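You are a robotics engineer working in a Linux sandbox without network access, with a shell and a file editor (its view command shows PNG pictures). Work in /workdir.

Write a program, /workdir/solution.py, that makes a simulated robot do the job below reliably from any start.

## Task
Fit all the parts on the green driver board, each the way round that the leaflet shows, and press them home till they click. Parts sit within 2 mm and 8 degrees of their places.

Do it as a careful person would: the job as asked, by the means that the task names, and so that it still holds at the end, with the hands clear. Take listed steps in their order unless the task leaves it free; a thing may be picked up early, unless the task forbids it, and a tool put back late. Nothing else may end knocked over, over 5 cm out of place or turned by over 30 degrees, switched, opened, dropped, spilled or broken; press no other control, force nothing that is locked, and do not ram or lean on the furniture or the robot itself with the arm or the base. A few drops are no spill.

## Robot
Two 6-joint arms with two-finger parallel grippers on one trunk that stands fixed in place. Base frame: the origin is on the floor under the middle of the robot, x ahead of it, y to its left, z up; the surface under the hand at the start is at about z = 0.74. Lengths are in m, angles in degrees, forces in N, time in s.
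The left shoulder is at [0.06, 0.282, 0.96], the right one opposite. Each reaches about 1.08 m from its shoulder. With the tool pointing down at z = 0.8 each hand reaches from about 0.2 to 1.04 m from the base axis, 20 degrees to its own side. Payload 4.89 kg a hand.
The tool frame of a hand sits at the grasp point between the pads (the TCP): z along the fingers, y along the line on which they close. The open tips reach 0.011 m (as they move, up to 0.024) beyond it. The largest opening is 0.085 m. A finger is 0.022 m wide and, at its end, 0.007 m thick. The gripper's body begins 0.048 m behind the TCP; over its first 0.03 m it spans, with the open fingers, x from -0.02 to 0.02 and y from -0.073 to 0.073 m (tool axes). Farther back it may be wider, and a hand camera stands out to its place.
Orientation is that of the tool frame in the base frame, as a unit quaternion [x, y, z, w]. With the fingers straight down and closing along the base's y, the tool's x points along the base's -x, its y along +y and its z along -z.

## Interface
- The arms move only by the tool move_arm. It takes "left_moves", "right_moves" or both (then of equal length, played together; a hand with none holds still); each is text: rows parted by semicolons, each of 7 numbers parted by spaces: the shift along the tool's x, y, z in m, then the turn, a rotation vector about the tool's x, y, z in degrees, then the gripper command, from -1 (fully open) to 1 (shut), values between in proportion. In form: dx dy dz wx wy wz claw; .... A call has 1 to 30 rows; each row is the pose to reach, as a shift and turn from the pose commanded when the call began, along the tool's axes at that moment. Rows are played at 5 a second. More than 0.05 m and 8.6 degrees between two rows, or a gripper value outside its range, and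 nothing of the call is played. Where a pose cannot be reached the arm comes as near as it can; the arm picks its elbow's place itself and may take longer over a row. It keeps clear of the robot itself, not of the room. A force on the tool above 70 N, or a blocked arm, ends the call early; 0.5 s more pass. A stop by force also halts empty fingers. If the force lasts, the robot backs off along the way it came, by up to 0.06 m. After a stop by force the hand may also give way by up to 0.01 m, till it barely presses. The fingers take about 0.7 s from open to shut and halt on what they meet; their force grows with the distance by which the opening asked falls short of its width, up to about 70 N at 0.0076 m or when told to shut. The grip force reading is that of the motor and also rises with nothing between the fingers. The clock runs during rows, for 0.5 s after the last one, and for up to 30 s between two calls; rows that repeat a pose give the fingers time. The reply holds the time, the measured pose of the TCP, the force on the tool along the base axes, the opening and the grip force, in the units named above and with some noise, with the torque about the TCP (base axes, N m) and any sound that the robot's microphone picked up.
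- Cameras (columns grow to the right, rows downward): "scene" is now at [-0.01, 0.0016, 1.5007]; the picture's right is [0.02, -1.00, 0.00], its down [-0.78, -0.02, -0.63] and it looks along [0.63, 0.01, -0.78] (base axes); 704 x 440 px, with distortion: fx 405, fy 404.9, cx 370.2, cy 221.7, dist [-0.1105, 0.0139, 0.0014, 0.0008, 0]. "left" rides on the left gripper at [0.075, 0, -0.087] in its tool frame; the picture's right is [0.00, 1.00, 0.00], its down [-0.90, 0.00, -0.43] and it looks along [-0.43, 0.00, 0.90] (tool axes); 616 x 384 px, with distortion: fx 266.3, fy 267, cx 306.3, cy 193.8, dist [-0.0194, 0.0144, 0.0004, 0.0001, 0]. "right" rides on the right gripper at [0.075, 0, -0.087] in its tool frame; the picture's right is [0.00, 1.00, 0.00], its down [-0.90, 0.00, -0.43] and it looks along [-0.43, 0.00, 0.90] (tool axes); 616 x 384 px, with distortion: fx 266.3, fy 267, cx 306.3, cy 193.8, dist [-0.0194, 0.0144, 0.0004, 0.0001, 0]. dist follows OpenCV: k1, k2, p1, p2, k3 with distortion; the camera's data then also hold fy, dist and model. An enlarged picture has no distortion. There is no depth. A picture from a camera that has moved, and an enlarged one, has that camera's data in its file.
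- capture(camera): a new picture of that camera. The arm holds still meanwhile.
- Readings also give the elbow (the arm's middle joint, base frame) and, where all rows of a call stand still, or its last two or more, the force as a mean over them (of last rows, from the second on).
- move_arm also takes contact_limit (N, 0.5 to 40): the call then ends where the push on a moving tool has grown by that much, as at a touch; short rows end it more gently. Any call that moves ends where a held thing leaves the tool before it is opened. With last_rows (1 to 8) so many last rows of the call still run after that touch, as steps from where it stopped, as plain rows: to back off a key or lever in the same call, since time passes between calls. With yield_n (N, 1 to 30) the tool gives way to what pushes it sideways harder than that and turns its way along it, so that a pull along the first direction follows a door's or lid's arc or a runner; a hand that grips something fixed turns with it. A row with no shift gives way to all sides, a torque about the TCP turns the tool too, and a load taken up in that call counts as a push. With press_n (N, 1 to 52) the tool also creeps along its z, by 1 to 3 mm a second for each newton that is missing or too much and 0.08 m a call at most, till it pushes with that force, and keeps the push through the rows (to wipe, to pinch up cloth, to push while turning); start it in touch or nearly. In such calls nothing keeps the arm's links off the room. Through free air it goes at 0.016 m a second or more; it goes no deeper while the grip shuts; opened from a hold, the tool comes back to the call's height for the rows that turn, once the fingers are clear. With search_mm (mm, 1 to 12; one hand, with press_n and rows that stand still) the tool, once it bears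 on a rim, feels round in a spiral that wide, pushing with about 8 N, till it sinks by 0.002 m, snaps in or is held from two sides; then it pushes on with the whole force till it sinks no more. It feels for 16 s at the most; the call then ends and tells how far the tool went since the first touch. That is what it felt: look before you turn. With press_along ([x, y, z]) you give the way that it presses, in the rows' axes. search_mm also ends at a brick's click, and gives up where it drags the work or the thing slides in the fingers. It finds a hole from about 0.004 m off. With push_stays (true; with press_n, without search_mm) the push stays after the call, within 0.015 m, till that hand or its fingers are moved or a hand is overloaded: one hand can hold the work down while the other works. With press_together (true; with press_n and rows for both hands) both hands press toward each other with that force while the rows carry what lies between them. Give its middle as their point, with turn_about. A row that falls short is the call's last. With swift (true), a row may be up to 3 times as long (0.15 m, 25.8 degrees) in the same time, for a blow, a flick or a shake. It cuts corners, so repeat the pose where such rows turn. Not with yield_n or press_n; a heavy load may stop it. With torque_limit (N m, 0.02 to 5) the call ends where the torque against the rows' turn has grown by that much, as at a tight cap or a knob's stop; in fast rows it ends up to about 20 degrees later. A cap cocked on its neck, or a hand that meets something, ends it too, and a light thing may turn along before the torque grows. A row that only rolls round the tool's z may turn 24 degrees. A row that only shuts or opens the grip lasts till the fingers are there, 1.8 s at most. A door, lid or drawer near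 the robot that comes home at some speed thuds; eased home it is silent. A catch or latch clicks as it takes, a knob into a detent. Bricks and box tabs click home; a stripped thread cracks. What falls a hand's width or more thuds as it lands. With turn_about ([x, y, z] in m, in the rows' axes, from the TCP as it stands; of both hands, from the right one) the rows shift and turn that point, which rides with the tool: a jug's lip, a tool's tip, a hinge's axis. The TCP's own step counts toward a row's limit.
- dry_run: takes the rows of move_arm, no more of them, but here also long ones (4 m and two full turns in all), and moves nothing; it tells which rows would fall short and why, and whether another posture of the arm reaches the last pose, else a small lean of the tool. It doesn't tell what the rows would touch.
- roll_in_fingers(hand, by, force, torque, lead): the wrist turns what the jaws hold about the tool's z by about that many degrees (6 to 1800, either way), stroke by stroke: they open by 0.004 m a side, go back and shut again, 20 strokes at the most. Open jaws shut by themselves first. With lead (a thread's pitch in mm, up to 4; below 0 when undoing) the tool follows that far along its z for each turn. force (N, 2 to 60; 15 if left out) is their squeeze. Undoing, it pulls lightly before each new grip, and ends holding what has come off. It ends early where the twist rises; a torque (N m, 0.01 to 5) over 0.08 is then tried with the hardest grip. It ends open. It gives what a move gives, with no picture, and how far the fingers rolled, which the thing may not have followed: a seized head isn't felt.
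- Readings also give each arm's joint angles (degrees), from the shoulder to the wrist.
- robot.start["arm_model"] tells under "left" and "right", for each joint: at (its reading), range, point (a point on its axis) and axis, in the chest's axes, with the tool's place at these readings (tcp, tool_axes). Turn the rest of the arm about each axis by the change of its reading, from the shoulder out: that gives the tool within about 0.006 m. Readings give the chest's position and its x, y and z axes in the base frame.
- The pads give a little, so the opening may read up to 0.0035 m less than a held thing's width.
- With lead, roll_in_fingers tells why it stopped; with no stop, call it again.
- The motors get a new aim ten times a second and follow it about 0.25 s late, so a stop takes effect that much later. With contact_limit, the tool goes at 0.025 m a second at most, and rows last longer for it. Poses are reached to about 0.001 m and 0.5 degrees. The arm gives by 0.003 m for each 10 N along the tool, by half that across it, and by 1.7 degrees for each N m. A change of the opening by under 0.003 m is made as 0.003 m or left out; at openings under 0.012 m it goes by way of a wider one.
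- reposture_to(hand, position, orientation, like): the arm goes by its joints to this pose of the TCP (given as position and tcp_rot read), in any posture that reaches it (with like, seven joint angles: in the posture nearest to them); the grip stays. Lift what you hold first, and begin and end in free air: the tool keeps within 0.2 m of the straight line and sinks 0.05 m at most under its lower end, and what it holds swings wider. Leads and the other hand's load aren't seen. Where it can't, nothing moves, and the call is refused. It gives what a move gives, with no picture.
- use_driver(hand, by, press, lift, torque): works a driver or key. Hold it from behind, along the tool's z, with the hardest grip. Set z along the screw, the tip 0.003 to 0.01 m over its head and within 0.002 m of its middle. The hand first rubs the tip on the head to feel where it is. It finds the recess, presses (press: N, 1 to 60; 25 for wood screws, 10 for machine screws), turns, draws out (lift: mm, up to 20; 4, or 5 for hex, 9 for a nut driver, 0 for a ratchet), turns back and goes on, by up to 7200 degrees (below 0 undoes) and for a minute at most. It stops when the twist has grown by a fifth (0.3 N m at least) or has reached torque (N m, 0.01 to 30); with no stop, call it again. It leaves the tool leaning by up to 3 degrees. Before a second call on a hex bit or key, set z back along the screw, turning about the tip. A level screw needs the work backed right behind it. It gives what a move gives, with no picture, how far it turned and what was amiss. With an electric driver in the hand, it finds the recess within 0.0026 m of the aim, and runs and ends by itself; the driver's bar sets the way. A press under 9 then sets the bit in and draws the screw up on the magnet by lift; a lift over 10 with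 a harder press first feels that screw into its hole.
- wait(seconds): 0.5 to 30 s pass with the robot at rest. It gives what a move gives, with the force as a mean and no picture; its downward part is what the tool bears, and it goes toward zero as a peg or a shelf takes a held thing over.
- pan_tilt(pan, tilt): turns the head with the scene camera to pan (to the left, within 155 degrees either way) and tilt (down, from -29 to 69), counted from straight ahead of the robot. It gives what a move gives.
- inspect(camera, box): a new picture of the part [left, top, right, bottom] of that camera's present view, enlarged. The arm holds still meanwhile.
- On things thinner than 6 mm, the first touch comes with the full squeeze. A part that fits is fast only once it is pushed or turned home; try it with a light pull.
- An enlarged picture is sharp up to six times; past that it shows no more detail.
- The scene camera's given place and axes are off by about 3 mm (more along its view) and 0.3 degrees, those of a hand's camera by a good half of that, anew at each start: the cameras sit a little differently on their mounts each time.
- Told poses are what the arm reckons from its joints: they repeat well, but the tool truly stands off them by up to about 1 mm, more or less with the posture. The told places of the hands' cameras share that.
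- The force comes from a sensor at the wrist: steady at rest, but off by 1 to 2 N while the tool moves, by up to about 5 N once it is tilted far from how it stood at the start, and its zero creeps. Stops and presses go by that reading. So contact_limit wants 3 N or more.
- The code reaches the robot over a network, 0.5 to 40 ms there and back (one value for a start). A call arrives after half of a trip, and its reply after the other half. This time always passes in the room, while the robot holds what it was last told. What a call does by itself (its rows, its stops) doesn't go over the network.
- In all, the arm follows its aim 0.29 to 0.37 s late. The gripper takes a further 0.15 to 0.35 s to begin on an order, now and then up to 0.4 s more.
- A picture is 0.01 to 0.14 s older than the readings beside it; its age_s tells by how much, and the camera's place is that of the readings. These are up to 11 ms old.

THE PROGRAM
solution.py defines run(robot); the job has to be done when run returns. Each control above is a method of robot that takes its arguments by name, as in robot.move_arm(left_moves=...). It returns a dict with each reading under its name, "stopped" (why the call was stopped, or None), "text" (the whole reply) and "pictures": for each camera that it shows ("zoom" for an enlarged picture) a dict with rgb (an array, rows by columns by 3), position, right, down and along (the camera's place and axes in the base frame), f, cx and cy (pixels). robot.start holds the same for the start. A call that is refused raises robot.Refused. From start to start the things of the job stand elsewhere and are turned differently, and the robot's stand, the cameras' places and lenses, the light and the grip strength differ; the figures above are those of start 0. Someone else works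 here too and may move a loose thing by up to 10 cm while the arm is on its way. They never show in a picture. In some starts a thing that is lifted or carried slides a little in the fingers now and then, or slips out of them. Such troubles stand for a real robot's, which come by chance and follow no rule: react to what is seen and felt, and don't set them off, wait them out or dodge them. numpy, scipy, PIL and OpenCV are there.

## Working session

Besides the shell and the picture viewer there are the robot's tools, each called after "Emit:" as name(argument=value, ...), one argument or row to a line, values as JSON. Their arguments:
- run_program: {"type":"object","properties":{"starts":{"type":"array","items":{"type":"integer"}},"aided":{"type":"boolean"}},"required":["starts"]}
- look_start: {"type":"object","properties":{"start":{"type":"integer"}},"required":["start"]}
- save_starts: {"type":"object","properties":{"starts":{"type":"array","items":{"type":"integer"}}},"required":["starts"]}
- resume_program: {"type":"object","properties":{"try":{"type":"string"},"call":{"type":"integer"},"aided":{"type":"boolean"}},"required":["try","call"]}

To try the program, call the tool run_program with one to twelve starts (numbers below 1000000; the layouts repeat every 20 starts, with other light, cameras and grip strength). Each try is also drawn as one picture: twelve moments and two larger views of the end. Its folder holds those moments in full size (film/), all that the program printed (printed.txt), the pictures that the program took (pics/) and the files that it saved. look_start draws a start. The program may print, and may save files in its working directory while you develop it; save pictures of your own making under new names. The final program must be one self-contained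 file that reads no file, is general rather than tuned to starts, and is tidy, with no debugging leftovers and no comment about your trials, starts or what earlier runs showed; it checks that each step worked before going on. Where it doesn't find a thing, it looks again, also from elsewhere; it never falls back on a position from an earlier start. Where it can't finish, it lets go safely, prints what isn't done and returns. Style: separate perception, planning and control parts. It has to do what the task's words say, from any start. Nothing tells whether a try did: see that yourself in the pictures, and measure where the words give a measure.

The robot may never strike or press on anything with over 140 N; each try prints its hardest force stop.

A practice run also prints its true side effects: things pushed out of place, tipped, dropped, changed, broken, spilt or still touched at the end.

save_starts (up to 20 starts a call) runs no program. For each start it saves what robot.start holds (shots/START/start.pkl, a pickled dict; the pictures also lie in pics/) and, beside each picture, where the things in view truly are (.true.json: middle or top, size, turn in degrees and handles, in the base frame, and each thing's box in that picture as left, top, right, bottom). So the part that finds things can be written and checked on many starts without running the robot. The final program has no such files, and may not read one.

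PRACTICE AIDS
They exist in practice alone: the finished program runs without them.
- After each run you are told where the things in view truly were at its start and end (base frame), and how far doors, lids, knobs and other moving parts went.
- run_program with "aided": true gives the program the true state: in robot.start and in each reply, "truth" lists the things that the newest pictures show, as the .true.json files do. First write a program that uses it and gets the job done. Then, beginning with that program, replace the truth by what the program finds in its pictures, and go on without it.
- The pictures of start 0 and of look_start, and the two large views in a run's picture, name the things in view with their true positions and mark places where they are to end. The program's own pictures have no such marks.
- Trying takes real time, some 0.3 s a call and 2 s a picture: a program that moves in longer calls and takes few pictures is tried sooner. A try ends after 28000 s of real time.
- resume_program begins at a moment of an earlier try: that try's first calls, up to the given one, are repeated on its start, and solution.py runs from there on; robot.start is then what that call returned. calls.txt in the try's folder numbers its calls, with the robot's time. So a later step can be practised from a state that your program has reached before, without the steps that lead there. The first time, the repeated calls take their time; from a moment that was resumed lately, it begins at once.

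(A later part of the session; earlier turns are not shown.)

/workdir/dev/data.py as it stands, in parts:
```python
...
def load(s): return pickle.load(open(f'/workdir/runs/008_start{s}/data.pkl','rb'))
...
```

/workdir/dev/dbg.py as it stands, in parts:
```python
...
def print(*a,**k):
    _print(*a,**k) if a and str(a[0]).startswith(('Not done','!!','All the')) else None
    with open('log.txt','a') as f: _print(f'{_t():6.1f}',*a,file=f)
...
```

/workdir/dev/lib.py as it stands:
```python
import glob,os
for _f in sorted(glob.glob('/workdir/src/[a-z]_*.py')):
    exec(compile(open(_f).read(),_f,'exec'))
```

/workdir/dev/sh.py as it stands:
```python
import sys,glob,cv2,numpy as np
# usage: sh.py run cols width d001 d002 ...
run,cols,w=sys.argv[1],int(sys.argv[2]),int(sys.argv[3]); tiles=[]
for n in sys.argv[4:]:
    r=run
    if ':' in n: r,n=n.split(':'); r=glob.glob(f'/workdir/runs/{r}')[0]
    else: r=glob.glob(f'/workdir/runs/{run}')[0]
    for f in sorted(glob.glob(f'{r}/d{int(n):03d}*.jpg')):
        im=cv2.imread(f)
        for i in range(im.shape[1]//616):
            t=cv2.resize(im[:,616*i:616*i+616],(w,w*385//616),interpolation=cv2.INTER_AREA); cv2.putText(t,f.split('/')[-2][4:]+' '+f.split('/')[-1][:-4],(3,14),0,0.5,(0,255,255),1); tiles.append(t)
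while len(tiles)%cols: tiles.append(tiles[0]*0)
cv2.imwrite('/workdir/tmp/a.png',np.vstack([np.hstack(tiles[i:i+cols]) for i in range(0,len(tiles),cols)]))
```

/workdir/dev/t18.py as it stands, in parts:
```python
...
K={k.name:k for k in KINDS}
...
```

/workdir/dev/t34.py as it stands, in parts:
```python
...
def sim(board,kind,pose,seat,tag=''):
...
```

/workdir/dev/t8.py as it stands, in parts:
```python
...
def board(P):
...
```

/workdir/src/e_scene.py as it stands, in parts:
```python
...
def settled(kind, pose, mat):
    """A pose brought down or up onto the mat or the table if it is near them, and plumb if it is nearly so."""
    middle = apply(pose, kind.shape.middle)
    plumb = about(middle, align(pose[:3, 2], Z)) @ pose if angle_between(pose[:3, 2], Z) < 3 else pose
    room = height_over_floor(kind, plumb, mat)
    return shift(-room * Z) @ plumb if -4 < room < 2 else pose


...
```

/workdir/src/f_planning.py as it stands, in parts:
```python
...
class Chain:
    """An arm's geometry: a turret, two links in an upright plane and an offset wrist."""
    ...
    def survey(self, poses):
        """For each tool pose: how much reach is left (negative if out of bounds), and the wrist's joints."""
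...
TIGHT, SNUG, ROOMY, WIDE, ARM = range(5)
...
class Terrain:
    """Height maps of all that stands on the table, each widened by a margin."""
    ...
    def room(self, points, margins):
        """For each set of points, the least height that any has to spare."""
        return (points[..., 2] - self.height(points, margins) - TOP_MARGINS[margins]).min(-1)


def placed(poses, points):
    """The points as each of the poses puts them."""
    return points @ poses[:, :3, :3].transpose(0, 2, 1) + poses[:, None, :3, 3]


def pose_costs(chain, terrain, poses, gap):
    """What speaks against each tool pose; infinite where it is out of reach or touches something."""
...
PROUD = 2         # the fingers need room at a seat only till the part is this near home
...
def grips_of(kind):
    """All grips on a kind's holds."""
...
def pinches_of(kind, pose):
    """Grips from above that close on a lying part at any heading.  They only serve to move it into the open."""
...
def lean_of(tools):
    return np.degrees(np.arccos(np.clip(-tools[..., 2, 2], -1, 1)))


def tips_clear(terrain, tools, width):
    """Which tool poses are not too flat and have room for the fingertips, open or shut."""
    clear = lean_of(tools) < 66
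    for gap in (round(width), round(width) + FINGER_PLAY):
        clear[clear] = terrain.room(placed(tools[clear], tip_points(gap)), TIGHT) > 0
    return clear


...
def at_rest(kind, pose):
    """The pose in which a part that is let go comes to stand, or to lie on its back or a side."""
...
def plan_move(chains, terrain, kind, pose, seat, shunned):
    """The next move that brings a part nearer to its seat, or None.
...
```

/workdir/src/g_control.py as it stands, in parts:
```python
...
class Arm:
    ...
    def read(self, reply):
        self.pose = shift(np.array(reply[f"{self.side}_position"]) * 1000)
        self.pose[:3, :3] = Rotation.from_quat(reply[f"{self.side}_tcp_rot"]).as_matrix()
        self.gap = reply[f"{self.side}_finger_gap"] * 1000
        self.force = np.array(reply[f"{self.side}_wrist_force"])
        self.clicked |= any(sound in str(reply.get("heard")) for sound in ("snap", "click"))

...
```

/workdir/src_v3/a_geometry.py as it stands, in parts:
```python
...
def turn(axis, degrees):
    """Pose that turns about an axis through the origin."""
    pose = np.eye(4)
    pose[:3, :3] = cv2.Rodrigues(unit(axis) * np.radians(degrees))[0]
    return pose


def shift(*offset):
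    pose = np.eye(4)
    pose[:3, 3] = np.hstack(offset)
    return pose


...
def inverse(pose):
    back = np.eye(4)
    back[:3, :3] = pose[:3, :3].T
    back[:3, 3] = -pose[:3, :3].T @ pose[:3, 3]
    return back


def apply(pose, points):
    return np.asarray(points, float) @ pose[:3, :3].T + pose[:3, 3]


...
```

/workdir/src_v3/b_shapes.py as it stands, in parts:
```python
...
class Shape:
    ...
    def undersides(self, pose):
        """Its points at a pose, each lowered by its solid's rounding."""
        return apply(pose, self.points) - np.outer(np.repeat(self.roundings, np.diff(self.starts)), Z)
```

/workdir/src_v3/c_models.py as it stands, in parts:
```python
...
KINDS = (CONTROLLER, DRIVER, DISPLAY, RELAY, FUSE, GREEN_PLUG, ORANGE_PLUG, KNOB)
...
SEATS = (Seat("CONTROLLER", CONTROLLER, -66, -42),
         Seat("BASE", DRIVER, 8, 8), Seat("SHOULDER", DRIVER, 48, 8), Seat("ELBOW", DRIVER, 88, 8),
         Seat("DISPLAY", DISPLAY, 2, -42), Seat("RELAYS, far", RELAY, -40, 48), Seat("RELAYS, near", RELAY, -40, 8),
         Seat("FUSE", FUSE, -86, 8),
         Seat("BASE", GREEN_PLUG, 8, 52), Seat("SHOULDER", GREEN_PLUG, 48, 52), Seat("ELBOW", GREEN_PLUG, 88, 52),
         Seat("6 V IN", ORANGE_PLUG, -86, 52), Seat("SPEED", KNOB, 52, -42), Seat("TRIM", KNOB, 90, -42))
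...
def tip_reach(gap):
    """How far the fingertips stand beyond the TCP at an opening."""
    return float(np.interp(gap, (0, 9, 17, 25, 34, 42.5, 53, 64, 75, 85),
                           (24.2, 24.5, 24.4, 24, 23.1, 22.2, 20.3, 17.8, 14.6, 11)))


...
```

```bash
cd /workdir; python dev/lg.py 18_50 0 2000 b | grep -E "fuse|FIT|None|green|things" | cut -c1-220 | sed -n 8,70p
```

```text
354 == FIT display DISPLAY True call 210
412 == FIT relay RELAYS,far True call 245
504 == FIT relay RELAYS,near True call 295
518 rec fuse q 0.91 at [-301.3,15.7,9.7] off [4,1.7,-7.3] up [0.02,1,0.04] d055 1.0
518 PLAN fuse FUSE None 0.5
518 == FIT fuse FUSE False call 301
530 things 7 d056
542 rec green plug q 0.77 at [272.6,38,14.7] off [-0.2,0.5,-2.3] up [0,1,0] d058 1.5
542 PLAN green plug BASE (right,table,w,23.7,LOOSE,0,0,cam,0,up,[0,1,0],to,[540,-316,746],c1.5) 1.2 |cf ([0.48,0.13,0],[0,0,0.1]),0.75) d059 |lower [0.37,0.16,-0.11] [-0.7,-0.4,-0.2] |op 0 23.6 |lower [-0.37,0.23,4.27] [
567 rec green plug q 0.76 at [279.2,-215,6.8] off [-0.1,0.5,0.5] up [0,1,-0.01] d060 1.8
567 PLAN green plug BASE (right,table,w,15,,31,60,cam,-0.5,up,[0,0,1],to,[545,-324,740],c1.57) 0.2 |cf ([-0.93,1.05,0],[0,0,0]),0.79) d061 |lower [0.24,0.07,0.98] [0,-0.6,0.6] touch |op 0 15.1 |reply {the right forearm l
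604 rec green plug q 0.72 at [279.5,-219.7,10.4] off [-0.4,0.2,-9.6] up [0.01,0.02,1] d063 1.6
604 PLAN green plug BASE (right,seat,w,15,,0,0,cam,0,up,[0,0,1],to,[812,-53,772],c0.68) 0.2 |cf ([-0.31,0.26,0],[0,0,-0.4]),0.81) d064 |lower [-0.57,-0.8,0.52] [-0.6,-1.1,-0.4] |op 0 15.1 |lower [0.64,-0.38,4.9] [0.3,-0.
635 == FIT green plug BASE True call 363
640 rec green plug q 0.79 at [207.7,133.3,14.8] off [1.4,0.6,-2.2] up [0,1,0] d067 1.8
640 PLAN green plug SHOULDER (right,table,w,15,,5,5,cam,0.1,up,[0,1,0],to,[540,-316,746],c0.53) 0.9 |cf ([0.07,0.31,0],[0,0,0]),0.71) d068 |lower [-0.21,-0.29,0.9] [-0.7,-1.3,1.6] |op 0 15.1 |lower [-0.25,0.51,4.31] [-0.
667 rec green plug q 0.73 at [279.5,-215.2,6.6] off [0.1,0.1,0.4] up [0,1,-0.01] d070 1.6
667 PLAN green plug SHOULDER (right,table,w,15,,26,65,cam,-0.4,up,[0,0,1],to,[545,-324,740],c2.23) 0.4 |cf ([-0.56,0.32,0],[0,0,-0.2]),0.8) d071 |lower [0.67,0,0.63] [0,-1,0.5] touch |op 0 15.1 |lower [-0.19,-0.16,4.39] 
692 PLAN green plug SHOULDER (right,seat,w,15,,0,0,cam,0,up,[0,0,1],to,[812,-93,772],c0.61) 0.1 |cf ([-0.29,0.85,0],[0,0,0]),0.78) d073 |lower [0.14,0.02,-0.48] [0.3,-0.9,-0.4] |op 0 15.1 |lower [0.59,0.24,4.4] [0.6,-1,-
717 == FIT green plug SHOULDER True call 409
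727 things 5 d076
743 things 5 d078
757 things 5 d080
771 things 5 d082
820 == FIT green plug ELBOW False call 470
884 == FIT orange plug 6 V IN True call 500
915 == FIT knob SPEED True call 519
943 == FIT knob TRIM True call 538
955 things 2 d098
975 rec fuse q 0.89 at [-301.5,14.5,10.4] off [4,2,-6.6] up [0.01,1,0.04] d100 1.1
975 PLAN fuse FUSE None 0.2
975 == FIT fuse FUSE False call 557
987 things 2 d101
1003 things 2 d103
1020 things 2 d105
1036 things 2 d107
1051 things 2 d109
1072 rec fuse q 0.93 at [-301.4,14.4,10.3] off [4.1,4.2,-6.7] up [0.01,1,0.05] d111 8.2
1072 == FIT green plug ELBOW False call 625
1084 Not done: fuse (FUSE),green plug (ELBOW).
```

```bash
cd /workdir; grep -h "reply" runs/018_start*/log.txt | cut -c1-200 | head; grep -c reply runs/01[68]_start*/log.txt | tr '\n' ' '; grep things runs/018_start50/log.txt | cut -c1-200 | head -4; python dev/lg.py 18_58 580 760 | cut -c1-700; python dev/sh.py 018_start50 2 700 2 76 77
```

```text
 158.7   reply {'the right forearm leant on something, up to 73 N': ''}
 647.0   reply {'the right forearm leant on something, up to 70 N': ''}
 648.9   reply {'the right forearm leant on something, up to 41 N': ''}
 649.9   reply {'the right forearm leant on something, up to 40 N': ''}
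 592.1   reply {'the right forearm leant on something, up to 72 N': ''}
 998.5   reply {'the left forearm leant on something, up to 74 N': ''}
 999.7   reply {'the left forearm leant on something, up to 10 N': ''}
runs/016_start21/log.txt:0 runs/016_start26/log.txt:0 runs/016_start29/log.txt:0 runs/016_start31/log.txt:0 runs/016_start34/log.txt:0 runs/016_start36/log.txt:1 runs/018_start42/log.txt:4 runs/018_start43/log.txt:0 runs/018_start45/log.txt:0 runs/018_start47/log.txt:0 runs/018_start50/log.txt:1 runs/018_start53/log.txt:0 runs/018_start55/log.txt:0 runs/018_start57/log.txt:0 runs/018_start58/log.txt:2 runs/018_start59/log.txt:0   12.0 things 14 O-178,-49 R200,-7 R237,-44 B-253,-47 R154,35 G272,37 B-143,-138 Y-295,14 B-278,-174 D-21,-218 G208,132 D61,-117 G-70,135 B41,137 d002
 188.2 things 12 O-179,-52 R161,-26 B-256,-49 R155,34 G273,37 B-281,-176 Y-299,12 D-21,-220 G209,131 D63,-119 G-71,135 B42,135 d020
 530.8 things 7 O-179,-51 G273,38 Y-300,12 D-21,-220 G208,132 D63,-119 G-72,135 d056
 727.0 things 5 O-179,-52 Y-299,12 D-21,-220 D62,-119 G-71,135 d076

580 == FIT relay RELAYS,near True call 327
580 PLAN fuse FUSE (left,table,w,18.5,,2,2,cam,0,up,[0,1,0.05],to,[404,141,742],c0.95) 0.6 |cf ([0.51,-0.2,0],[0,0,0.1]),0.89) d059 |lower [0.19,-0.28,1.17] [0.9,-0.7,1.1] touch |op 0 18.7 |ih ([0.1,0,0],[0,0,0]) 0.68 d060 |lower [0,0.32,4.26] [0.4,-0.5,1.2] touch |op 24.7 24.8
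606 rec fuse q 0.8 at [-141.5,-214.2,2.3] off [0.3,-0.5,-0.3] up [0,1,0.06] d061 1.0
606 PLAN fuse FUSE (right,seat,w,18.5,,32,55,cam,0.5,up,[0,0,1],to,[618,91,772],c3.62) 0.0 |cf ([-0.35,-0.05,0],[0,0,0.3]),0.97) d062 |lower [0.27,0.59,0.9] [-0.6,1.1,-0.2] touch |op 0 18.7 |ih ([0.21,0,0],[0,0,0]) 0.72 d063 |board ([2.07,0.32,0],[0,0,-0.2]) 0.51 d064 |lower [0.17,-0.17,6.14] [-0.7,1.5,-0.8] touch |b [0.6,-0.1,6.1] [-2,1,2] |b [1,-0.3,5.9] [-4,0,8] |b [1.3,-0.2,1.2] [-2,3,7] |b [1.2,-0.1,0.9] [-7,-2,20] |b [1.2,-0.2,0.4] [-9,0,28] |b [1.1,-0.2,0.2] [-7,-1,33] |b [1.1,-0.1,-0.6] [-6,1,38] |b [1.1,-0.1,-0.7] [-4,1,45] |b [1.1,-0.1,-0.6] [5,5,26] |b [1.3,-0.1,-0.5] [8,5,16] |b [1.3,-0.1,-0.4] [4,2,12] |op 24.7 25.2 |lower [-0.28,-0.31,0.45] [-0.1,0.6,0.7]
664 things 6 G225,26 D103,-181 G174,86 G217,124 D49,-108 O-52,125 d065
668 strays [(-84,30,23)] d066
673 rec fuse q 0.86 at [-85.7,34.9,30.4] off [5.1,1.9,-5.6] up [-0.03,-1,0.03] d067 1.1 |press_home False
673 PLAN fuse FUSE (left,table,w,18.5,,4,2,cam,0.1,up,[0,-1,0.05],to,[404,150,742],c1.44) 0.9 |cf ([-0.37,0.07,0],[0,0,0.4]),0.64) d068 |lower [-0.72,-0.58,-0.31] [0.8,-0.9,0.5] |op 0 18.7 |ih ([0.16,0,0],[0,0,0]) 0.58 d069 |lower [-0.63,0.14,4.33] [0.5,-1,1.4] touch |op 24.7 24.8
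699 rec fuse q 0.82 at [-140.2,-216.8,2.6] off [0.5,0.9,0] up [0,1,0.05] d070 1.1
699 PLAN fuse FUSE (left,table,w,18.5,,2,2,cam,0,up,[0,1,0.05],to,[404,150,742],c0.59) 0.2 |cf ([0.26,0.32,0],[0,0,0.1]),0.95) d071 |lower [0.36,0.12,0.73] [0.7,-0.5,2] |op 0 18.7 |ih ([0.2,0,0],[0,0,0]) 0.75 d072 |lower [0.13,-0.67,4.51] [0.9,-0.6,0.8] touch |op 24.7 24.8
721 rec fuse q 0.79 at [-139.2,-216.9,2.8] off [0,0.6,0.2] up [0.01,1,0.04] d073 1.0
721 PLAN fuse FUSE (left,table,w,18.5,,3,2,cam,0,up,[0,1,0.05],to,[404,150,742],c1.22) 0.2 |cf ([-0.03,-0.15,0],[0,0,0.1]),0.62) d074 |lower [-0.04,0.11,0.72] [0.6,-0.5,1] touch |op 0 18.7 |ih ([0.38,0,0],[0,0,0]) 0.55 d075 |lower [0.32,0.46,4.64] [0.5,-0.9,0.9] touch |op 24.7 24.8
744 rec fuse q 0.86 at [-140.4,-216.3,2.7] off [0.1,0.7,0.1] up [0,1,0.04] d076 1.0
744 PLAN fuse FUSE (left,table,w,18.5,,2,2,cam,0,up,[0,1,0.05],to,[404,150,742],c2.66) 0.2 |cf ([-0.02,-0.03,0],[0,0,0]),0.9) d077 |lower [0.41,0.04,0.97] [-0.1,-0.5,1.1] touch |op 0 18.7 |ih ([-0.47,0,0],[0,0,0]) 0.78 d078 |lower [-0.16,-0.56,4.29] [1.1,-0.9,1] touch
```

View /workdir/tmp/a.png

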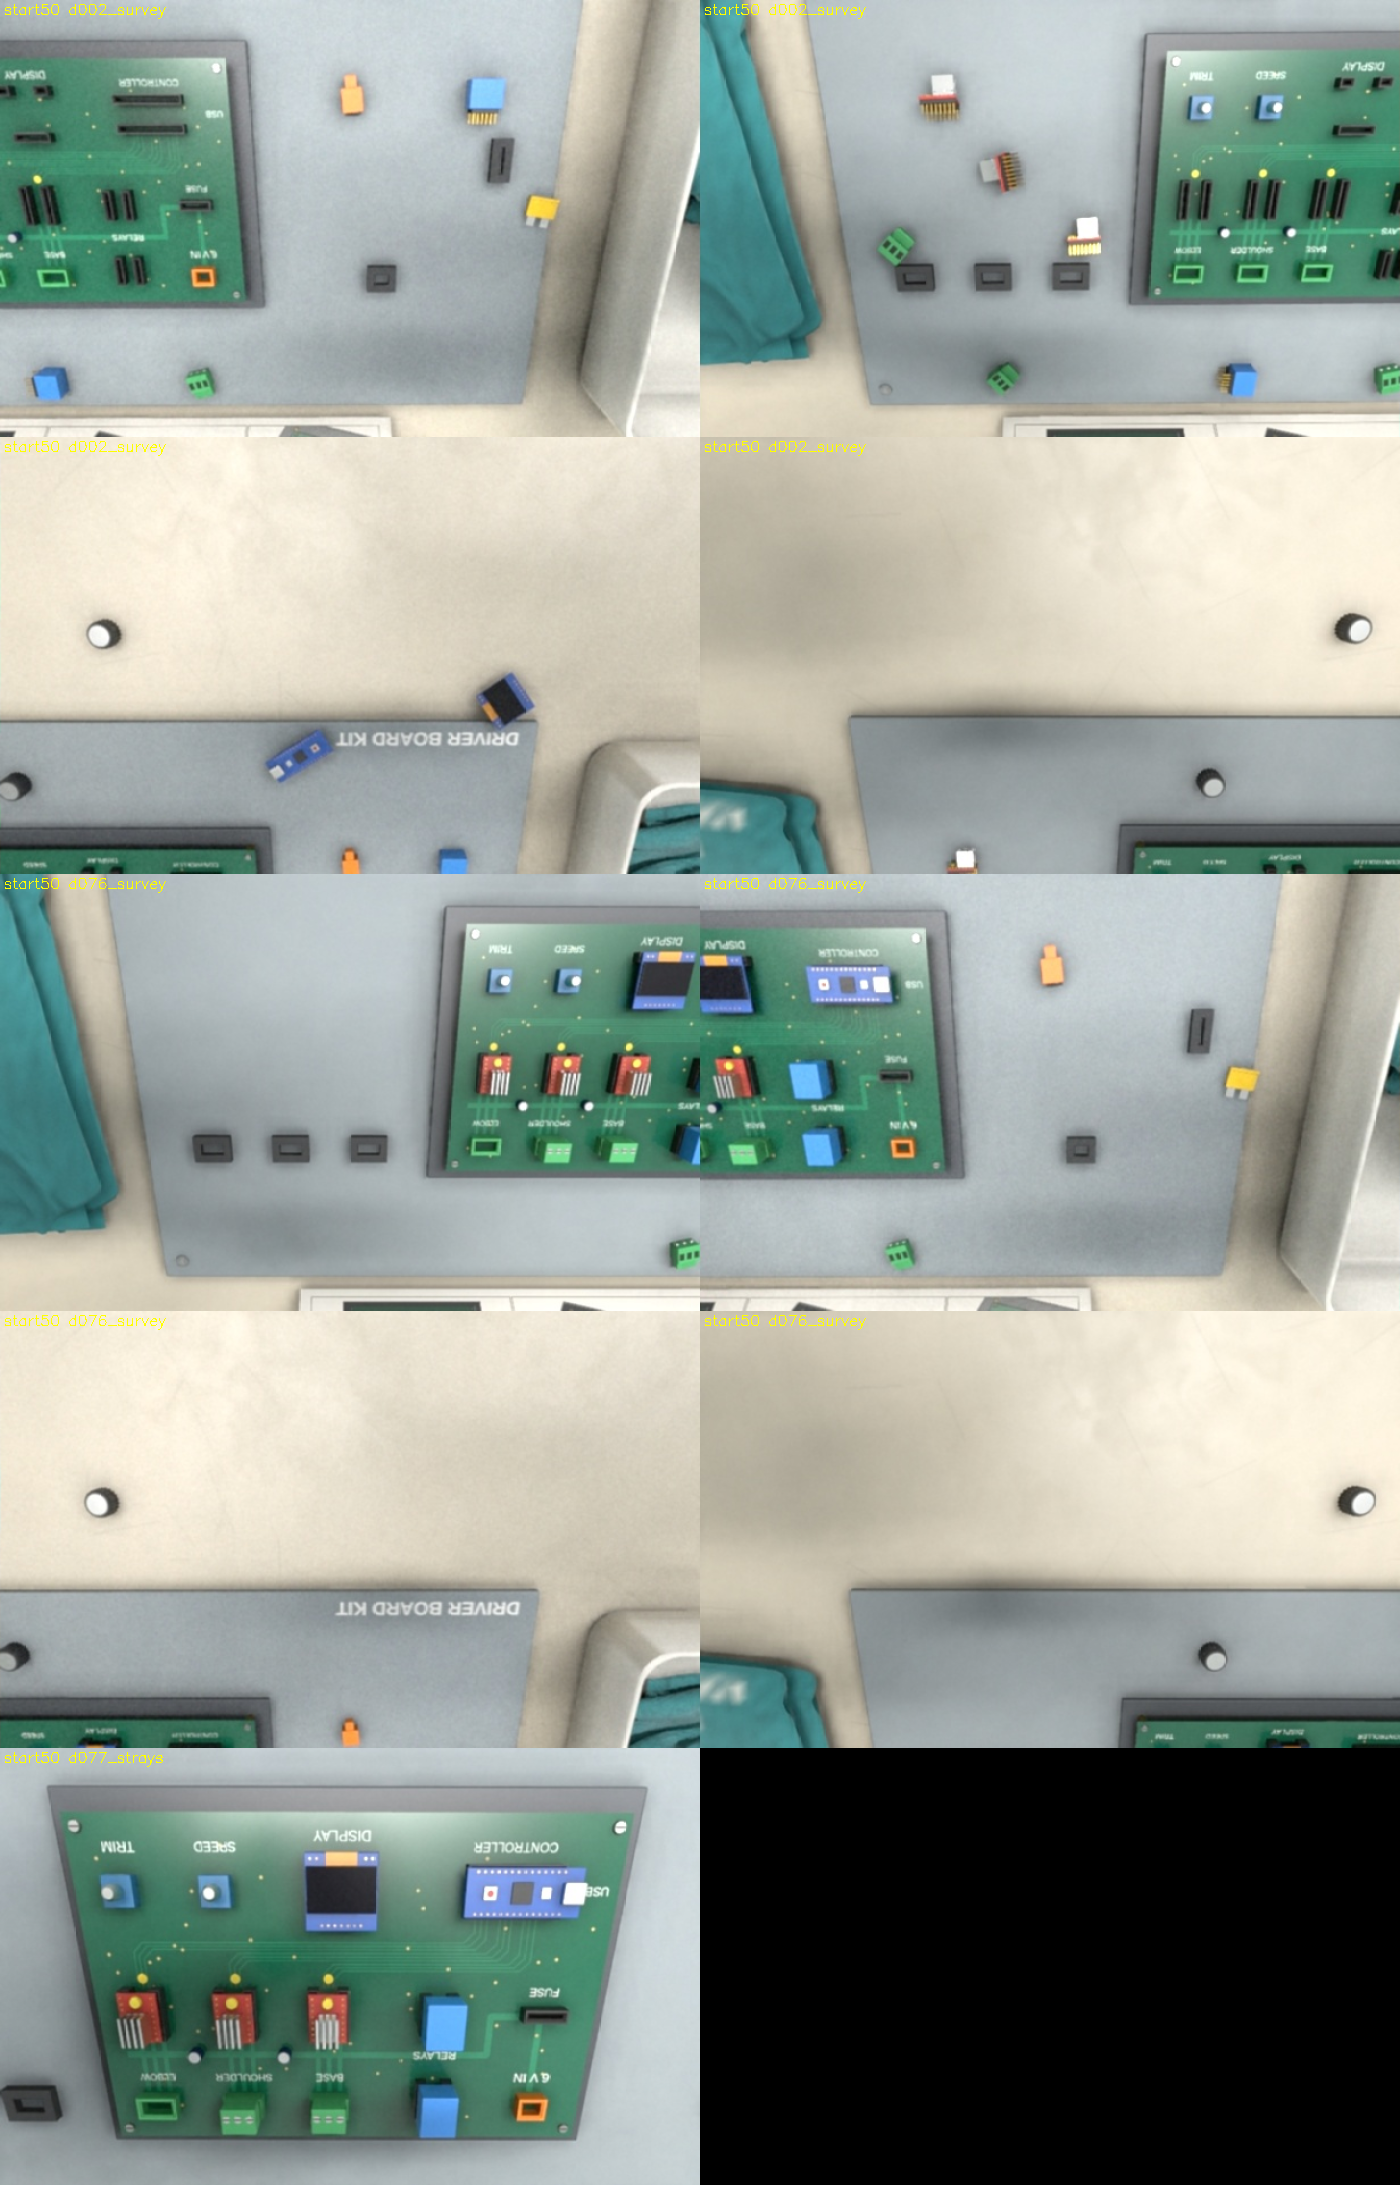

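```bash
cd /workdir; grep -c leant runs/0*/log.txt | grep -v ":0"; for f in runs/016_start36 runs/018_start42 runs/018_start50 runs/018_start58; do grep -B6 -A2 -m1 leant $f/log.txt | grep -E "PLAN|leant|hand|lower|opening" | cut -c1-170; echo; done; grep -B8 -A3 "647.0.*leant" runs/018_start42/log.txt | cut -c1-170; python - <<'EOF'
import pickle,numpy as np
s=pickle.load(open('/workdir/shots/0/start.pkl','rb'))
for k,v in s['arm_model']['right'].items(): print(k,np.round(v,3).tolist())
print([k for k in s if k not in('pictures',)])
EOF
```

```text
runs/010_start8/log.txt:100
runs/013_start4/log.txt:1
runs/013_start8/log.txt:1
runs/016_start36/log.txt:1
runs/018_start42/log.txt:4
runs/018_start50/log.txt:1
runs/018_start58/log.txt:2
 811.2 PLAN orange plug 6 V IN ('left', 'table', 'w', 12, '', 'lean', 25.0, 65.0, 'cam', -0.4, 'up', [0.0, 0.0, 1.0], 'to', [496.0, 166.0, 740.0], 'cost', 2.86) 0.4
 824.0   lower [-0.08, 0.06, 0.74] [-0.5, 0.8, 1.0] 
 825.4   opening 0 12.1 48.6 [1.2, -0.6, 1.7]
 831.3   in hand ([0.06, -0.0, -0.0], [-0.0, -0.0, -0.0]) 0.59 d083
 834.1   reply {'the left forearm leant on something, up to 73 N': ''}
 834.1   lower [0.45, -0.94, 20.96] [-0.6, -0.3, 1.3] touch
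 835.9   opening 18.1 17.7 0.2 [-0.6, -0.4, 1.3]

 134.7 PLAN driver BASE ('right', 'table', 'w', 20.6, '', 'lean', 32.0, 63.0, 'cam', -0.5, 'up', [0.21, 0.0, 0.98], 'to', [494.0, -86.0, 741.0], 'cost', 3.87) 0.3
 148.6   lower [0.52, -0.18, 0.51] [0.3, 2.0, -0.3] touch
 150.2   opening 0 20.7 81.7 [0.3, 1.5, -0.5]
 156.1   in hand ([0.18, -0.0, 0.0], [-0.0, 0.0, -0.0]) 0.63 d016
 158.7   reply {'the right forearm leant on something, up to 73 N': ''}
 158.7   lower [0.9, -0.64, 21.68] [-0.4, -1.5, -1.2] touch
 159.9   opening 26.7 26.5 0.1 [-0.3, -1.4, -1.1]

 567.6 PLAN green plug BASE ('right', 'table', 'w', 15, '', 'lean', 31.0, 60.0, 'cam', -0.5, 'up', [0.0, 0.0, 1.0], 'to', [545.0, -324.0, 740.0], 'cost', 1.57) 0.2
 581.0   lower [0.24, 0.07, 0.98] [0.0, -0.6, 0.6] touch
 582.4   opening 0 15.1 71.5 [0.1, -0.7, 1.5]
 588.5   in hand ([0.15, 0.0, -0.0], [0.0, -0.0, 0.0]) 0.68 d062
 592.1   reply {'the right forearm leant on something, up to 72 N': ''}
 592.1   lower [-4.23, 0.19, 14.4] [-3.2, 0.9, 0.9] touch
 593.3   opening 21.1 20.7 0.0 [-3.2, 0.8, 1.1]

 974.8 PLAN green plug BASE ('left', 'table', 'w', 15, '', 'lean', 30.0, 60.0, 'cam', -0.5, 'up', [0.0, 0.0, 1.0], 'to', [395.0, 6.0, 740.0], 'cost', 2.22) 0.3
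 988.4   lower [0.54, 0.43, 1.06] [0.0, -0.8, 2.2] touch
 989.7   opening 0 15.1 62.0 [-0.4, -0.7, 2.4]
 996.6   in hand ([-0.18, 0.0, -0.0], [0.0, -0.0, 0.0]) 0.68 d107
 998.5   reply {'the left forearm leant on something, up to 74 N': ''}
 998.5   lower [-0.41, 0.03, 9.23] [-0.1, -0.2, 1.5] touch
 999.7   reply {'the left forearm leant on something, up to 10 N': ''}

 614.1   press_home True
 614.1 == FIT fuse FUSE True call 354
 624.8 recognise green plug q 0.85 at [200.9, 16.3, 14.9] off [-1.9, 4.2, -2.3] up [0.0, 1.0, -0.0] d061 1.4
 624.8 PLAN green plug BASE ('right', 'table', 'w', 15, '', 'lean', 30.0, 60.0, 'cam', -0.5, 'up', [0.0, 0.0, 1.0], 'to', [495.0, -84.0, 740.0], 'cost', 1.77) 0.6
 634.8   confirm (([-0.37, 0.3, 0.0], [0.0, 0.0, 0.2]), 0.83) d062
 638.0   lower [0.82, -0.3, 1.11] [0.7, 0.5, 0.2] touch
 639.4   opening 0 15.2 81.2 [0.6, 0.6, 0.2]
 645.3   in hand ([0.36, -0.0, -0.0], [-0.0, -0.0, 0.0]) 0.6 d063
 647.0   reply {'the right forearm leant on something, up to 70 N': ''}
 647.0   lower [-0.09, 0.08, 11.59] [-1.7, 1.3, -0.5] touch
 648.9   reply {'the right forearm leant on something, up to 41 N': ''}
 648.9   opening 21.2 20.7 0.1 [-1.6, 1.1, -0.5]
at [17.82, 8.9, 0.0, 88.24, 97.18, 89.94, 17.87]
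range [[-170.0, 170.0], [-95.0, 112.0], [0.0, 0.0], [2.0, 164.0], [-66.0, 273.0], [-170.0, 170.0], [-175.0, 175.0]]
point [[0.06, -0.42, 0.0], [0.018, -0.289, 0.0], [0.018, -0.289, 0.0], [0.12, -0.393, 0.42], [0.491, -0.274, 0.371], [0.452, -0.153, 0.371], [0.547, -0.122, 0.271]]
axis [[0.0, 0.0, 1.0], [-0.306, 0.952, 0.0], [0.0, 0.0, 0.0], [-0.306, 0.952, 0.0], [0.306, -0.952, 0.0], [-0.952, -0.306, -0.001], [0.0, 0.001, -1.0]]Traceback (most recent call last):
  File "<stdin>", line 3, in <module>
    return _wrapfunc(a, 'round', decimals=decimals, out=out)
    return _wrapit(obj, method, *args, **kwds)
    result = getattr(arr, method)(*args, **kwds)
numpy._core._exceptions._UFuncOutputCastingError: Cannot cast ufunc 'multiply' output from dtype('float64') to dtype('bool') with casting rule 'same_kind'
```

```bash
cd /workdir/dev; sed -n 1,25p t34.py; cat > t41.py <<'EOF'
from util import *
import glob,re,pickle
s=pickle.load(open('/workdir/shots/0/start.pkl','rb')); CH={k:Chain(s,k) for k in ('left','right')}
rows=[]
for d in sorted(glob.glob('/workdir/runs/01[368]_start*')):
    try: L=open(d+'/log.txt').read().split('\n')
    except: continue
    for i,l in enumerate(L):
        if 'PLAN' in l and 'None' not in l: side='left' if 'left' in l else 'right'; seat="'seat'" in l
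        if 'in hand' in l and not seat:
            p=pickle.load(open(glob.glob(d+'/'+l[-4:]+'*.pkl')[0],'rb')); tool=p['tool']; board=p['views'][0]['board']
            nx=[x for x in L[i+1:i+4] if 'lower' in x]
            if not nx: continue
            h=float(re.findall(r'\[([-\d., e]+)\]',nx[0])[0].split(',')[2])
            t=shift(0,0,-16+h)@tool
            sp,j=CH[side].survey(t[None]); j=j[0]
            rows.append((j[:,2].min()-740,'leant' in L[i+1],d[14:],side[0],round(h),lean_of(t).round(),(j-(0,0,740)).round().astype(int).tolist(),apply(inverse(board),j[2])[:2].round().tolist(),board[:2,3].round().tolist()))
rows.sort(key=lambda r:r[0])
for r in rows[:14]+[r for r in rows[14:] if r[1]]: print(round(r[0]),*r[1:])
print(len(rows),np.percentile([r[0] for r in rows],[10,25,50]))
EOF
python t41.py
```

```text
from util import *
import pickle,time,sys
st=pickle.load(open('../shots/4/start.pkl','rb')); chains={side:Chain(st,side) for side in ('left','right')}
def sim(board,kind,pose,seat,tag=''):
    out=[]; shun=[]
    for i in range(8):
        t=time.process_time(); m=plan_move(chains,Terrain(board,board,SEATS[:SEATS.index(seat)],[]),kind,pose,seat,shun)
        out.append('NONE' if m is None else '%s w%.0f%s %d/%d c%.1f (%.0f,%.0f) z%.1f %.0fs'%(m.side[0],m.width,'' if m.exact else 'L',lean_of(pose@m.grip),lean_of(m.target@m.grip),m.cost,*apply(inverse(board)@m.target,kind.shape.middle)[:2],m.target[2,2],time.process_time()-t))
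        if m is None or m.seats: break
        if m.width==0: shun.append(m)
        pose=at_rest(kind,m.target)
    print(tag,kind.name,' | '.join(out),'' if m and m.seats else '  <<<<<<<< FAIL',flush=True)
if __name__=='__main__':
    board=shift(660,100,740)@turn(Z,-90)
    for p in ((-305,48,8),(-297,100,8),(-325,20,0)):
        for h in range(0,180,30): sim(board,FUSE,rests(FUSE,unit(FUSE.sides[0]),apply(board,[p]),[h])[0],SEATS[7],str((p,h)))
68 False 016_start26 r 5 63.0 [[292, -88, 132], [229, -133, 68], [308, -242, 68]] [246.0, -404.0] [711.0, 5.0]
68 True 018_start58 l 9 60.0 [[280, 206, 147], [222, 225, 68], [264, 352, 68]] [-346.0, -348.0] [612.0, 5.0]
70 True 013_start8 r 5 60.0 [[265, 33, 144], [222, -18, 70], [325, -104, 70]] [205.0, -387.0] [709.0, 107.0]
70 True 018_start42 r 12 60.0 [[264, -86, 151], [218, -123, 70], [301, -227, 70]] [284.0, -409.0] [711.0, 55.0]
71 False 018_start50 l 5 65.0 [[337, -25, 124], [275, 34, 71], [367, 131, 71]] [-175.0, -394.0] [761.0, -45.0]
73 False 016_start26 r 5 60.0 [[379, -264, 143], [308, -269, 73], [317, -403, 73]] [408.0, -394.0] [711.0, 5.0]
73 False 013_start7 r 5 63.0 [[443, -130, 131], [367, -159, 73], [415, -284, 73]] [389.0, -245.0] [659.0, 106.0]
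73 False 018_start47 r 4 63.0 [[445, -131, 131], [368, -160, 73], [416, -285, 73]] [390.0, -244.0] [660.0, 105.0]
74 True 018_start50 r 14 60.0 [[344, -209, 152], [284, -225, 74], [317, -355, 74]] [311.0, -443.0] [760.0, -45.0]
75 False 018_start47 r 4 63.0 [[446, -130, 132], [369, -160, 75], [416, -285, 75]] [390.0, -243.0] [660.0, 105.0]
76 False 013_start8 l 4 60.0 [[269, -177, 143], [230, -113, 76], [344, -43, 76]] [144.0, -367.0] [709.0, 107.0]
76 False 013_start7 r 4 63.0 [[444, -130, 133], [368, -159, 76], [415, -284, 76]] [390.0, -244.0] [659.0, 106.0]
76 False 018_start42 r 4 63.0 [[290, -37, 130], [227, -93, 76], [316, -193, 76]] [249.0, -393.0] [710.0, 55.0]
77 True 013_start4 l 15 65.0 [[424, 349, 135], [344, 335, 77], [320, 467, 77]] [-465.0, -436.0] [759.0, 4.0]
80 True 018_start42 r 22 63.0 [[377, -288, 150], [305, -288, 80], [304, -422, 80]] [478.0, -405.0] [710.0, 55.0]
82 True 016_start36 l 21 65.0 [[287, 45, 140], [225, 99, 82], [313, 200, 82]] [-245.0, -398.0] [711.0, -45.0]
318 [121.66158039 131.18968285 165.19507825]
```

```bash
cd /workdir/dev; cat > fz.py <<'EOF'
import sys,re,glob
for d in sorted(sum((glob.glob('/workdir/runs/%03d_start*'%int(a)) for a in sys.argv[1:]),[])):
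    L=open(d+'/log.txt').read().split('\n'); on=False; o=''
    for l in L:
        v=[[float(x) for x in v.split(',')] for v in re.findall(r'\[([-\d., e]+)\]',l)]
        if 'PLAN' in l or '== FIT' in l or 'things' in l:
            if on: print(o)
            on='PLAN fuse' in l and "'seat'" in l; ih=False
            if on: o=d[-7:]+' '+re.sub(r"[' ]",'',l.split('(')[1].split("'up'")[0]).replace('seat,w,','').replace('.0,',',')
        elif on:
            if 'in hand' in l: ih=True; o+=' h%s,%s,%s'%(v[0][0],v[0][2],v[1][1])
            elif '  board' in l: o+=' B%.1f,%.1f'%tuple(v[0][:2])
            elif ih and 'lower' in l: o+=' T%.1f,%.1f'%(v[0][0],v[0][2])
            elif '  b ' in l and v[1][2]>=last: o+=' %.0f:%.0f'%(v[1][2],v[0][2])
            elif 'snap' in l: o+=' !'
            elif 'opening' in l and ih: o+=' O'
            last=v[1][2]-1 if '  b ' in l and v[1][2]>=last else (99 if '  b ' in l else -9)
EOF
python fz.py 16 18; cat > t42.py <<'EOF'
from t34 import *
from t18 import load,K
import glob,resource
def case(f,seat):
    p=pickle.load(open(glob.glob('/workdir/runs/'+f+'*.pkl')[0],'rb')); v=p['views'][0]; k=K[p['kind']]
    return v['board'],v['mat'],k,settled(k,p['pose'],v['mat']),SEATS[seat]
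if __name__=='__main__':
    print(resource.getrusage(0).ru_maxrss//1024)
    for f,s in (('018_start57/d035',3),('018_start50/d055',7),('018_start58/d070',7)):
        b,m,k,p,s=case(f,s); sim(b,k,p,s,f); print(resource.getrusage(0).ru_maxrss//1024)
    for k in KINDS: print(k.name,sum(len(g.poses) for g in grips_of(k)),end='; ')
    print(resource.getrusage(0).ru_maxrss//1024)
EOF
python t42.py
```

```text
start21 left,18.5,,lean,37,50,cam,0.6, h-0.03,0.0,0.0 B-1.2,0.1 T1.2,7.2 3:7 8:5 14:4 24:4 27:1 38:0 45:0 46:0 O T-0.5,3.5 6:3 15:3 ! 23:3
start26 left,18.5,,lean,38,50,cam,0.6, h-0.26,0.0,0.0 B0.4,0.0 T-0.6,5.9 5:6 10:5 15:5 23:4 31:4 38:3 42:3 42:0 O T-0.2,3.9 6:4 14:3 23:3 31:3 ! 37:1
start29 left,18.5,,lean,57,30,cam,0.8, h-0.65,-0.0,0.0 B-0.2,0.2 T0.3,5.8 3:6 10:5 17:4 25:4 31:4 ! 30:-2 O
start31 left,18.5,,lean,57,30,cam,0.8, h0.09,0.0,0.0 B1.0,0.1 T-0.4,7.1 4:7 10:5 19:5 ! 18:0 O
start34 left,18.5,,lean,37,50,cam,0.6, h0.01,0.25,1.0 B1.2,-0.1 T-0.7,7.5 4:7 7:6 16:5 24:5 25:2 40:2 46:2 48:2 O T0.5,4.2 6:4 14:4 23:4 ! 28:1
start36 left,18.5,,lean,37,50,cam,0.6, h-0.4,0.0,0.0 B0.3,-0.2 T0.2,7.2 4:6 8:5 16:4 20:2 29:2 40:1 45:1 47:1 O T0.1,4.1 5:4 13:4 22:4 ! 29:1
start42 left,18.5,,lean,37,50,cam,0.6, h0.03,0.0,0.0 B1.1,-0.1 T0.2,6.2 5:6 9:6 17:5 23:4 24:1 36:1 42:1 46:1 O T-0.5,3.6 7:4 14:3 24:3 32:3 ! 39:1
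start43 left,18.5,,lean,37,50,cam,0.6, h0.68,0.0,0.0 B1.0,0.2 T-0.0,6.2 6:6 12:6 18:5 26:5 27:1 38:1 45:1 49:1 O T-0.3,3.8 7:4 16:3 24:3 ! 31:2
start45 right,18.5,,lean,52,35,cam,0.8, h-0.32,0.0,0.0 B1.1,-1.1 T-0.9,7.3 5:7 9:6 16:5 25:5 31:4 38:4 ! 36:-1 O
start47 left,18.5,,lean,57,30,cam,0.8, h-0.13,0.0,0.0 B1.4,-0.7 T-1.3,6.8 5:6 11:5 20:5 ! 18:0 O
start53 right,18.5,,lean,47,40,cam,0.7, h0.14,0.0,0.0 B0.5,-0.4 T-0.4,6.5 2:6 7:5 14:5 23:4 28:2 28:-1 40:-1 45:-1 O T0.6,4.4 5:4 12:4 22:4 31:4 ! 35:2
start55 left,18.5,,lean,58,30,cam,0.9, h-0.1,0.0,-0.0 B0.4,-0.3 T-0.5,6.5 4:6 10:5 15:3 ! 18:-0 O
start58 right,18.5,,lean,32,55,cam,0.5, h0.21,0.0,-0.0 B2.1,0.3 T0.2,6.1 2:6 8:6 7:1 20:1 28:0 33:0 38:-1 45:-1 O T-0.3,0.5
start58 left,18.5,,lean,37,50,cam,0.6, h-0.41,0.01,2.1 B1.4,0.0 T0.9,6.3 8:6 16:6 24:6 30:6 37:5 43:5 48:4 O T0.2,7.0 7:6 15:5
start58 left,18.5,,lean,33,50,cam,0.5, h-0.01,0.0,0.0 B0.8,-0.3 T0.1,6.1 8:6 15:6 23:6 30:6 36:6 42:6 46:5 48:3 O T0.3,6.2 8:6 16:6 20:4 ! 33:2
start59 left,18.5,,lean,57,30,cam,0.8, h-0.38,-0.0,0.0 B0.6,-0.3 T-0.6,6.4 5:6 9:5 20:5 ! 19:-0 O
85
018_start57/d035 driver l w9 0/0 c0.5 (88,8) z1.0 1s 
178
018_start50/d055 fuse NONE   <<<<<<<< FAIL
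188
018_start58/d070 fuse l w18 2/2 c0.6 (-140,-215) z0.0 0s | l w18 37/50 c3.8 (-86,8) z1.0 0s 
188
controller 140168; driver 73518; display 70104; relay 72864; fuse 72324; green plug 72864; orange plug 72864; knob 145280; 188
```

```bash
cd /workdir/dev; cat > t43.py <<'EOF'
from t42 import *
b,m,k,p,s=case('018_start58/d070',7)
T=Terrain(m,b,SEATS[:7],[])
mv=plan_move(chains,T,k,p,s,[]); ideal=at_rest(k,mv.target)
print(np.round(p[:3],2),np.round(ideal[:3],2))
g=grips_of(k)[0]
for name,pose in (('actual',p),('ideal',ideal),('low',shift(-.2*Z)@ideal)):
    ok=tips_clear(T,pose@g.poses,g.width)
    for same in k.symmetries:
        seat=b@shift(PROUD*Z)@s.pose@same
        o=ok&tips_clear(T,seat@g.poses,g.width)
        L=lean_of(seat@g.poses[o]).round()
        out=[]
        for l in np.unique(L):
            P=g.poses[o][L==l]; C=g.costs[o][L==l]
            out.append((int(l),len(P),round(C.min(),1),[int(np.isfinite(pose_costs(c,T,pose@P,24.5)+pose_costs(c,T,seat@P,24.5)).sum()) for c in chains.values()],[int(np.isfinite(pose_costs(c,T,pose@P,24.5)).sum()) for c in chains.values()]))
        print(name,*out,sep='\n   ')
        break
EOF
python t43.py 2>&1 | sed 's/np.float64//g'
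```

```text
[[ 5.0000e-01  4.0000e-02 -8.7000e-01  4.0334e+02]
 [-8.7000e-01  2.0000e-02 -5.0000e-01  1.5060e+02]
 [ 0.0000e+00  1.0000e+00  5.0000e-02  7.4158e+02]] [[ 5.0000e-01  4.0000e-02 -8.6000e-01  4.0353e+02]
 [-8.7000e-01  2.0000e-02 -5.0000e-01  1.5039e+02]
 [ 0.0000e+00  1.0000e+00  5.0000e-02  7.4158e+02]]
actual
   (25, 6, (2.2), [0, 0], [0, 0])
   (30, 6, (2.1), [0, 0], [0, 0])
   (35, 2, (2.5), [0, 0], [0, 0])
   (40, 2, (2.6), [0, 0], [0, 0])
   (45, 2, (2.5), [0, 0], [0, 0])
   (50, 2, (2.4), [0, 0], [0, 0])
   (60, 2, (2.0), [0, 0], [2, 2])
ideal
   (25, 6, (2.2), [0, 0], [0, 0])
   (30, 6, (2.1), [0, 0], [0, 0])
   (35, 2, (2.5), [0, 0], [0, 0])
   (40, 2, (2.6), [0, 0], [0, 0])
   (45, 2, (2.5), [0, 0], [0, 0])
   (50, 2, (2.4), [0, 0], [2, 2])
   (60, 2, (2.0), [0, 0], [2, 2])
low
   (25, 4, (2.5), [0, 0], [0, 0])
   (30, 4, (2.4), [0, 0], [0, 0])
   (35, 2, (2.5), [0, 0], [0, 0])
   (40, 2, (2.6), [0, 0], [0, 0])
   (45, 2, (2.5), [0, 0], [0, 0])
```

```bash
cd /workdir/dev; cat > t43.py <<'EOF'
from t42 import *
b,m,k,p,s=case('018_start50/d055',7)
T=Terrain(m,b,SEATS[:7],[])
print(np.round((inverse(b)@p)[:3],2).tolist(), apply(inverse(b)@p,k.shape.corners)[:,2].min())
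print('pinches',[(round(g.width),len(g.poses),int(tips_clear(T,p@g.poses,g.width).sum())) for g in pinches_of(k,p)])
kind,pose,terrain=k,p,T
points = kind.shape.undersides(pose)
middle = np.append(apply(pose, kind.shape.middle)[:2], points[:, 2].min())
for heading in range(0, 360, 30):
    ahead = shift(middle) @ turn(Z, heading)
    rear = apply(inverse(ahead), points)[:, 0].min()
    tools = np.array([ahead @ shift(rear - 14, 0, 0.6 + 11 * np.sin(np.radians(abs(lean)))) @ turn(Z, roll)
                      @ turn(Y, 180 + lean) @ shift(0, 0, -tip_reach(0))
                      for roll in range(0, 360, 90) for lean in (-30, -15, 0, 15, 30)])
    way = np.array([shift(step * ahead[:3, 0]) @ pose for step in range(10, 41, 5)])
    print(heading,tips_clear(T,tools,0).sum(),np.isfinite(pose_costs(chains['left'],T,tools,6)).sum(),terrain.room(placed(way, kind.shape.corners), TIGHT).min().round(1))
EOF
python t43.py 2>&1 | sed 's/np.float64//g'
```

```text
[[0.99, -0.01, -0.15, -299.85], [-0.15, 0.04, -0.99, 24.87], [0.02, 1.0, 0.04, 9.64]] 7.603497340458995
pinches [(20, 18, 18), (20, 18, 18)]
0 0 0 -0.8
30 0 0 -0.4
60 0 0 -0.4
90 0 0 -76.8
120 0 0 -0.4
150 0 0 -0.4
180 0 0 -0.8
210 4 0 -7.4
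240 8 0 -7.8
270 20 4 -0.8
300 8 0 -0.8
330 4 0 -0.8
```

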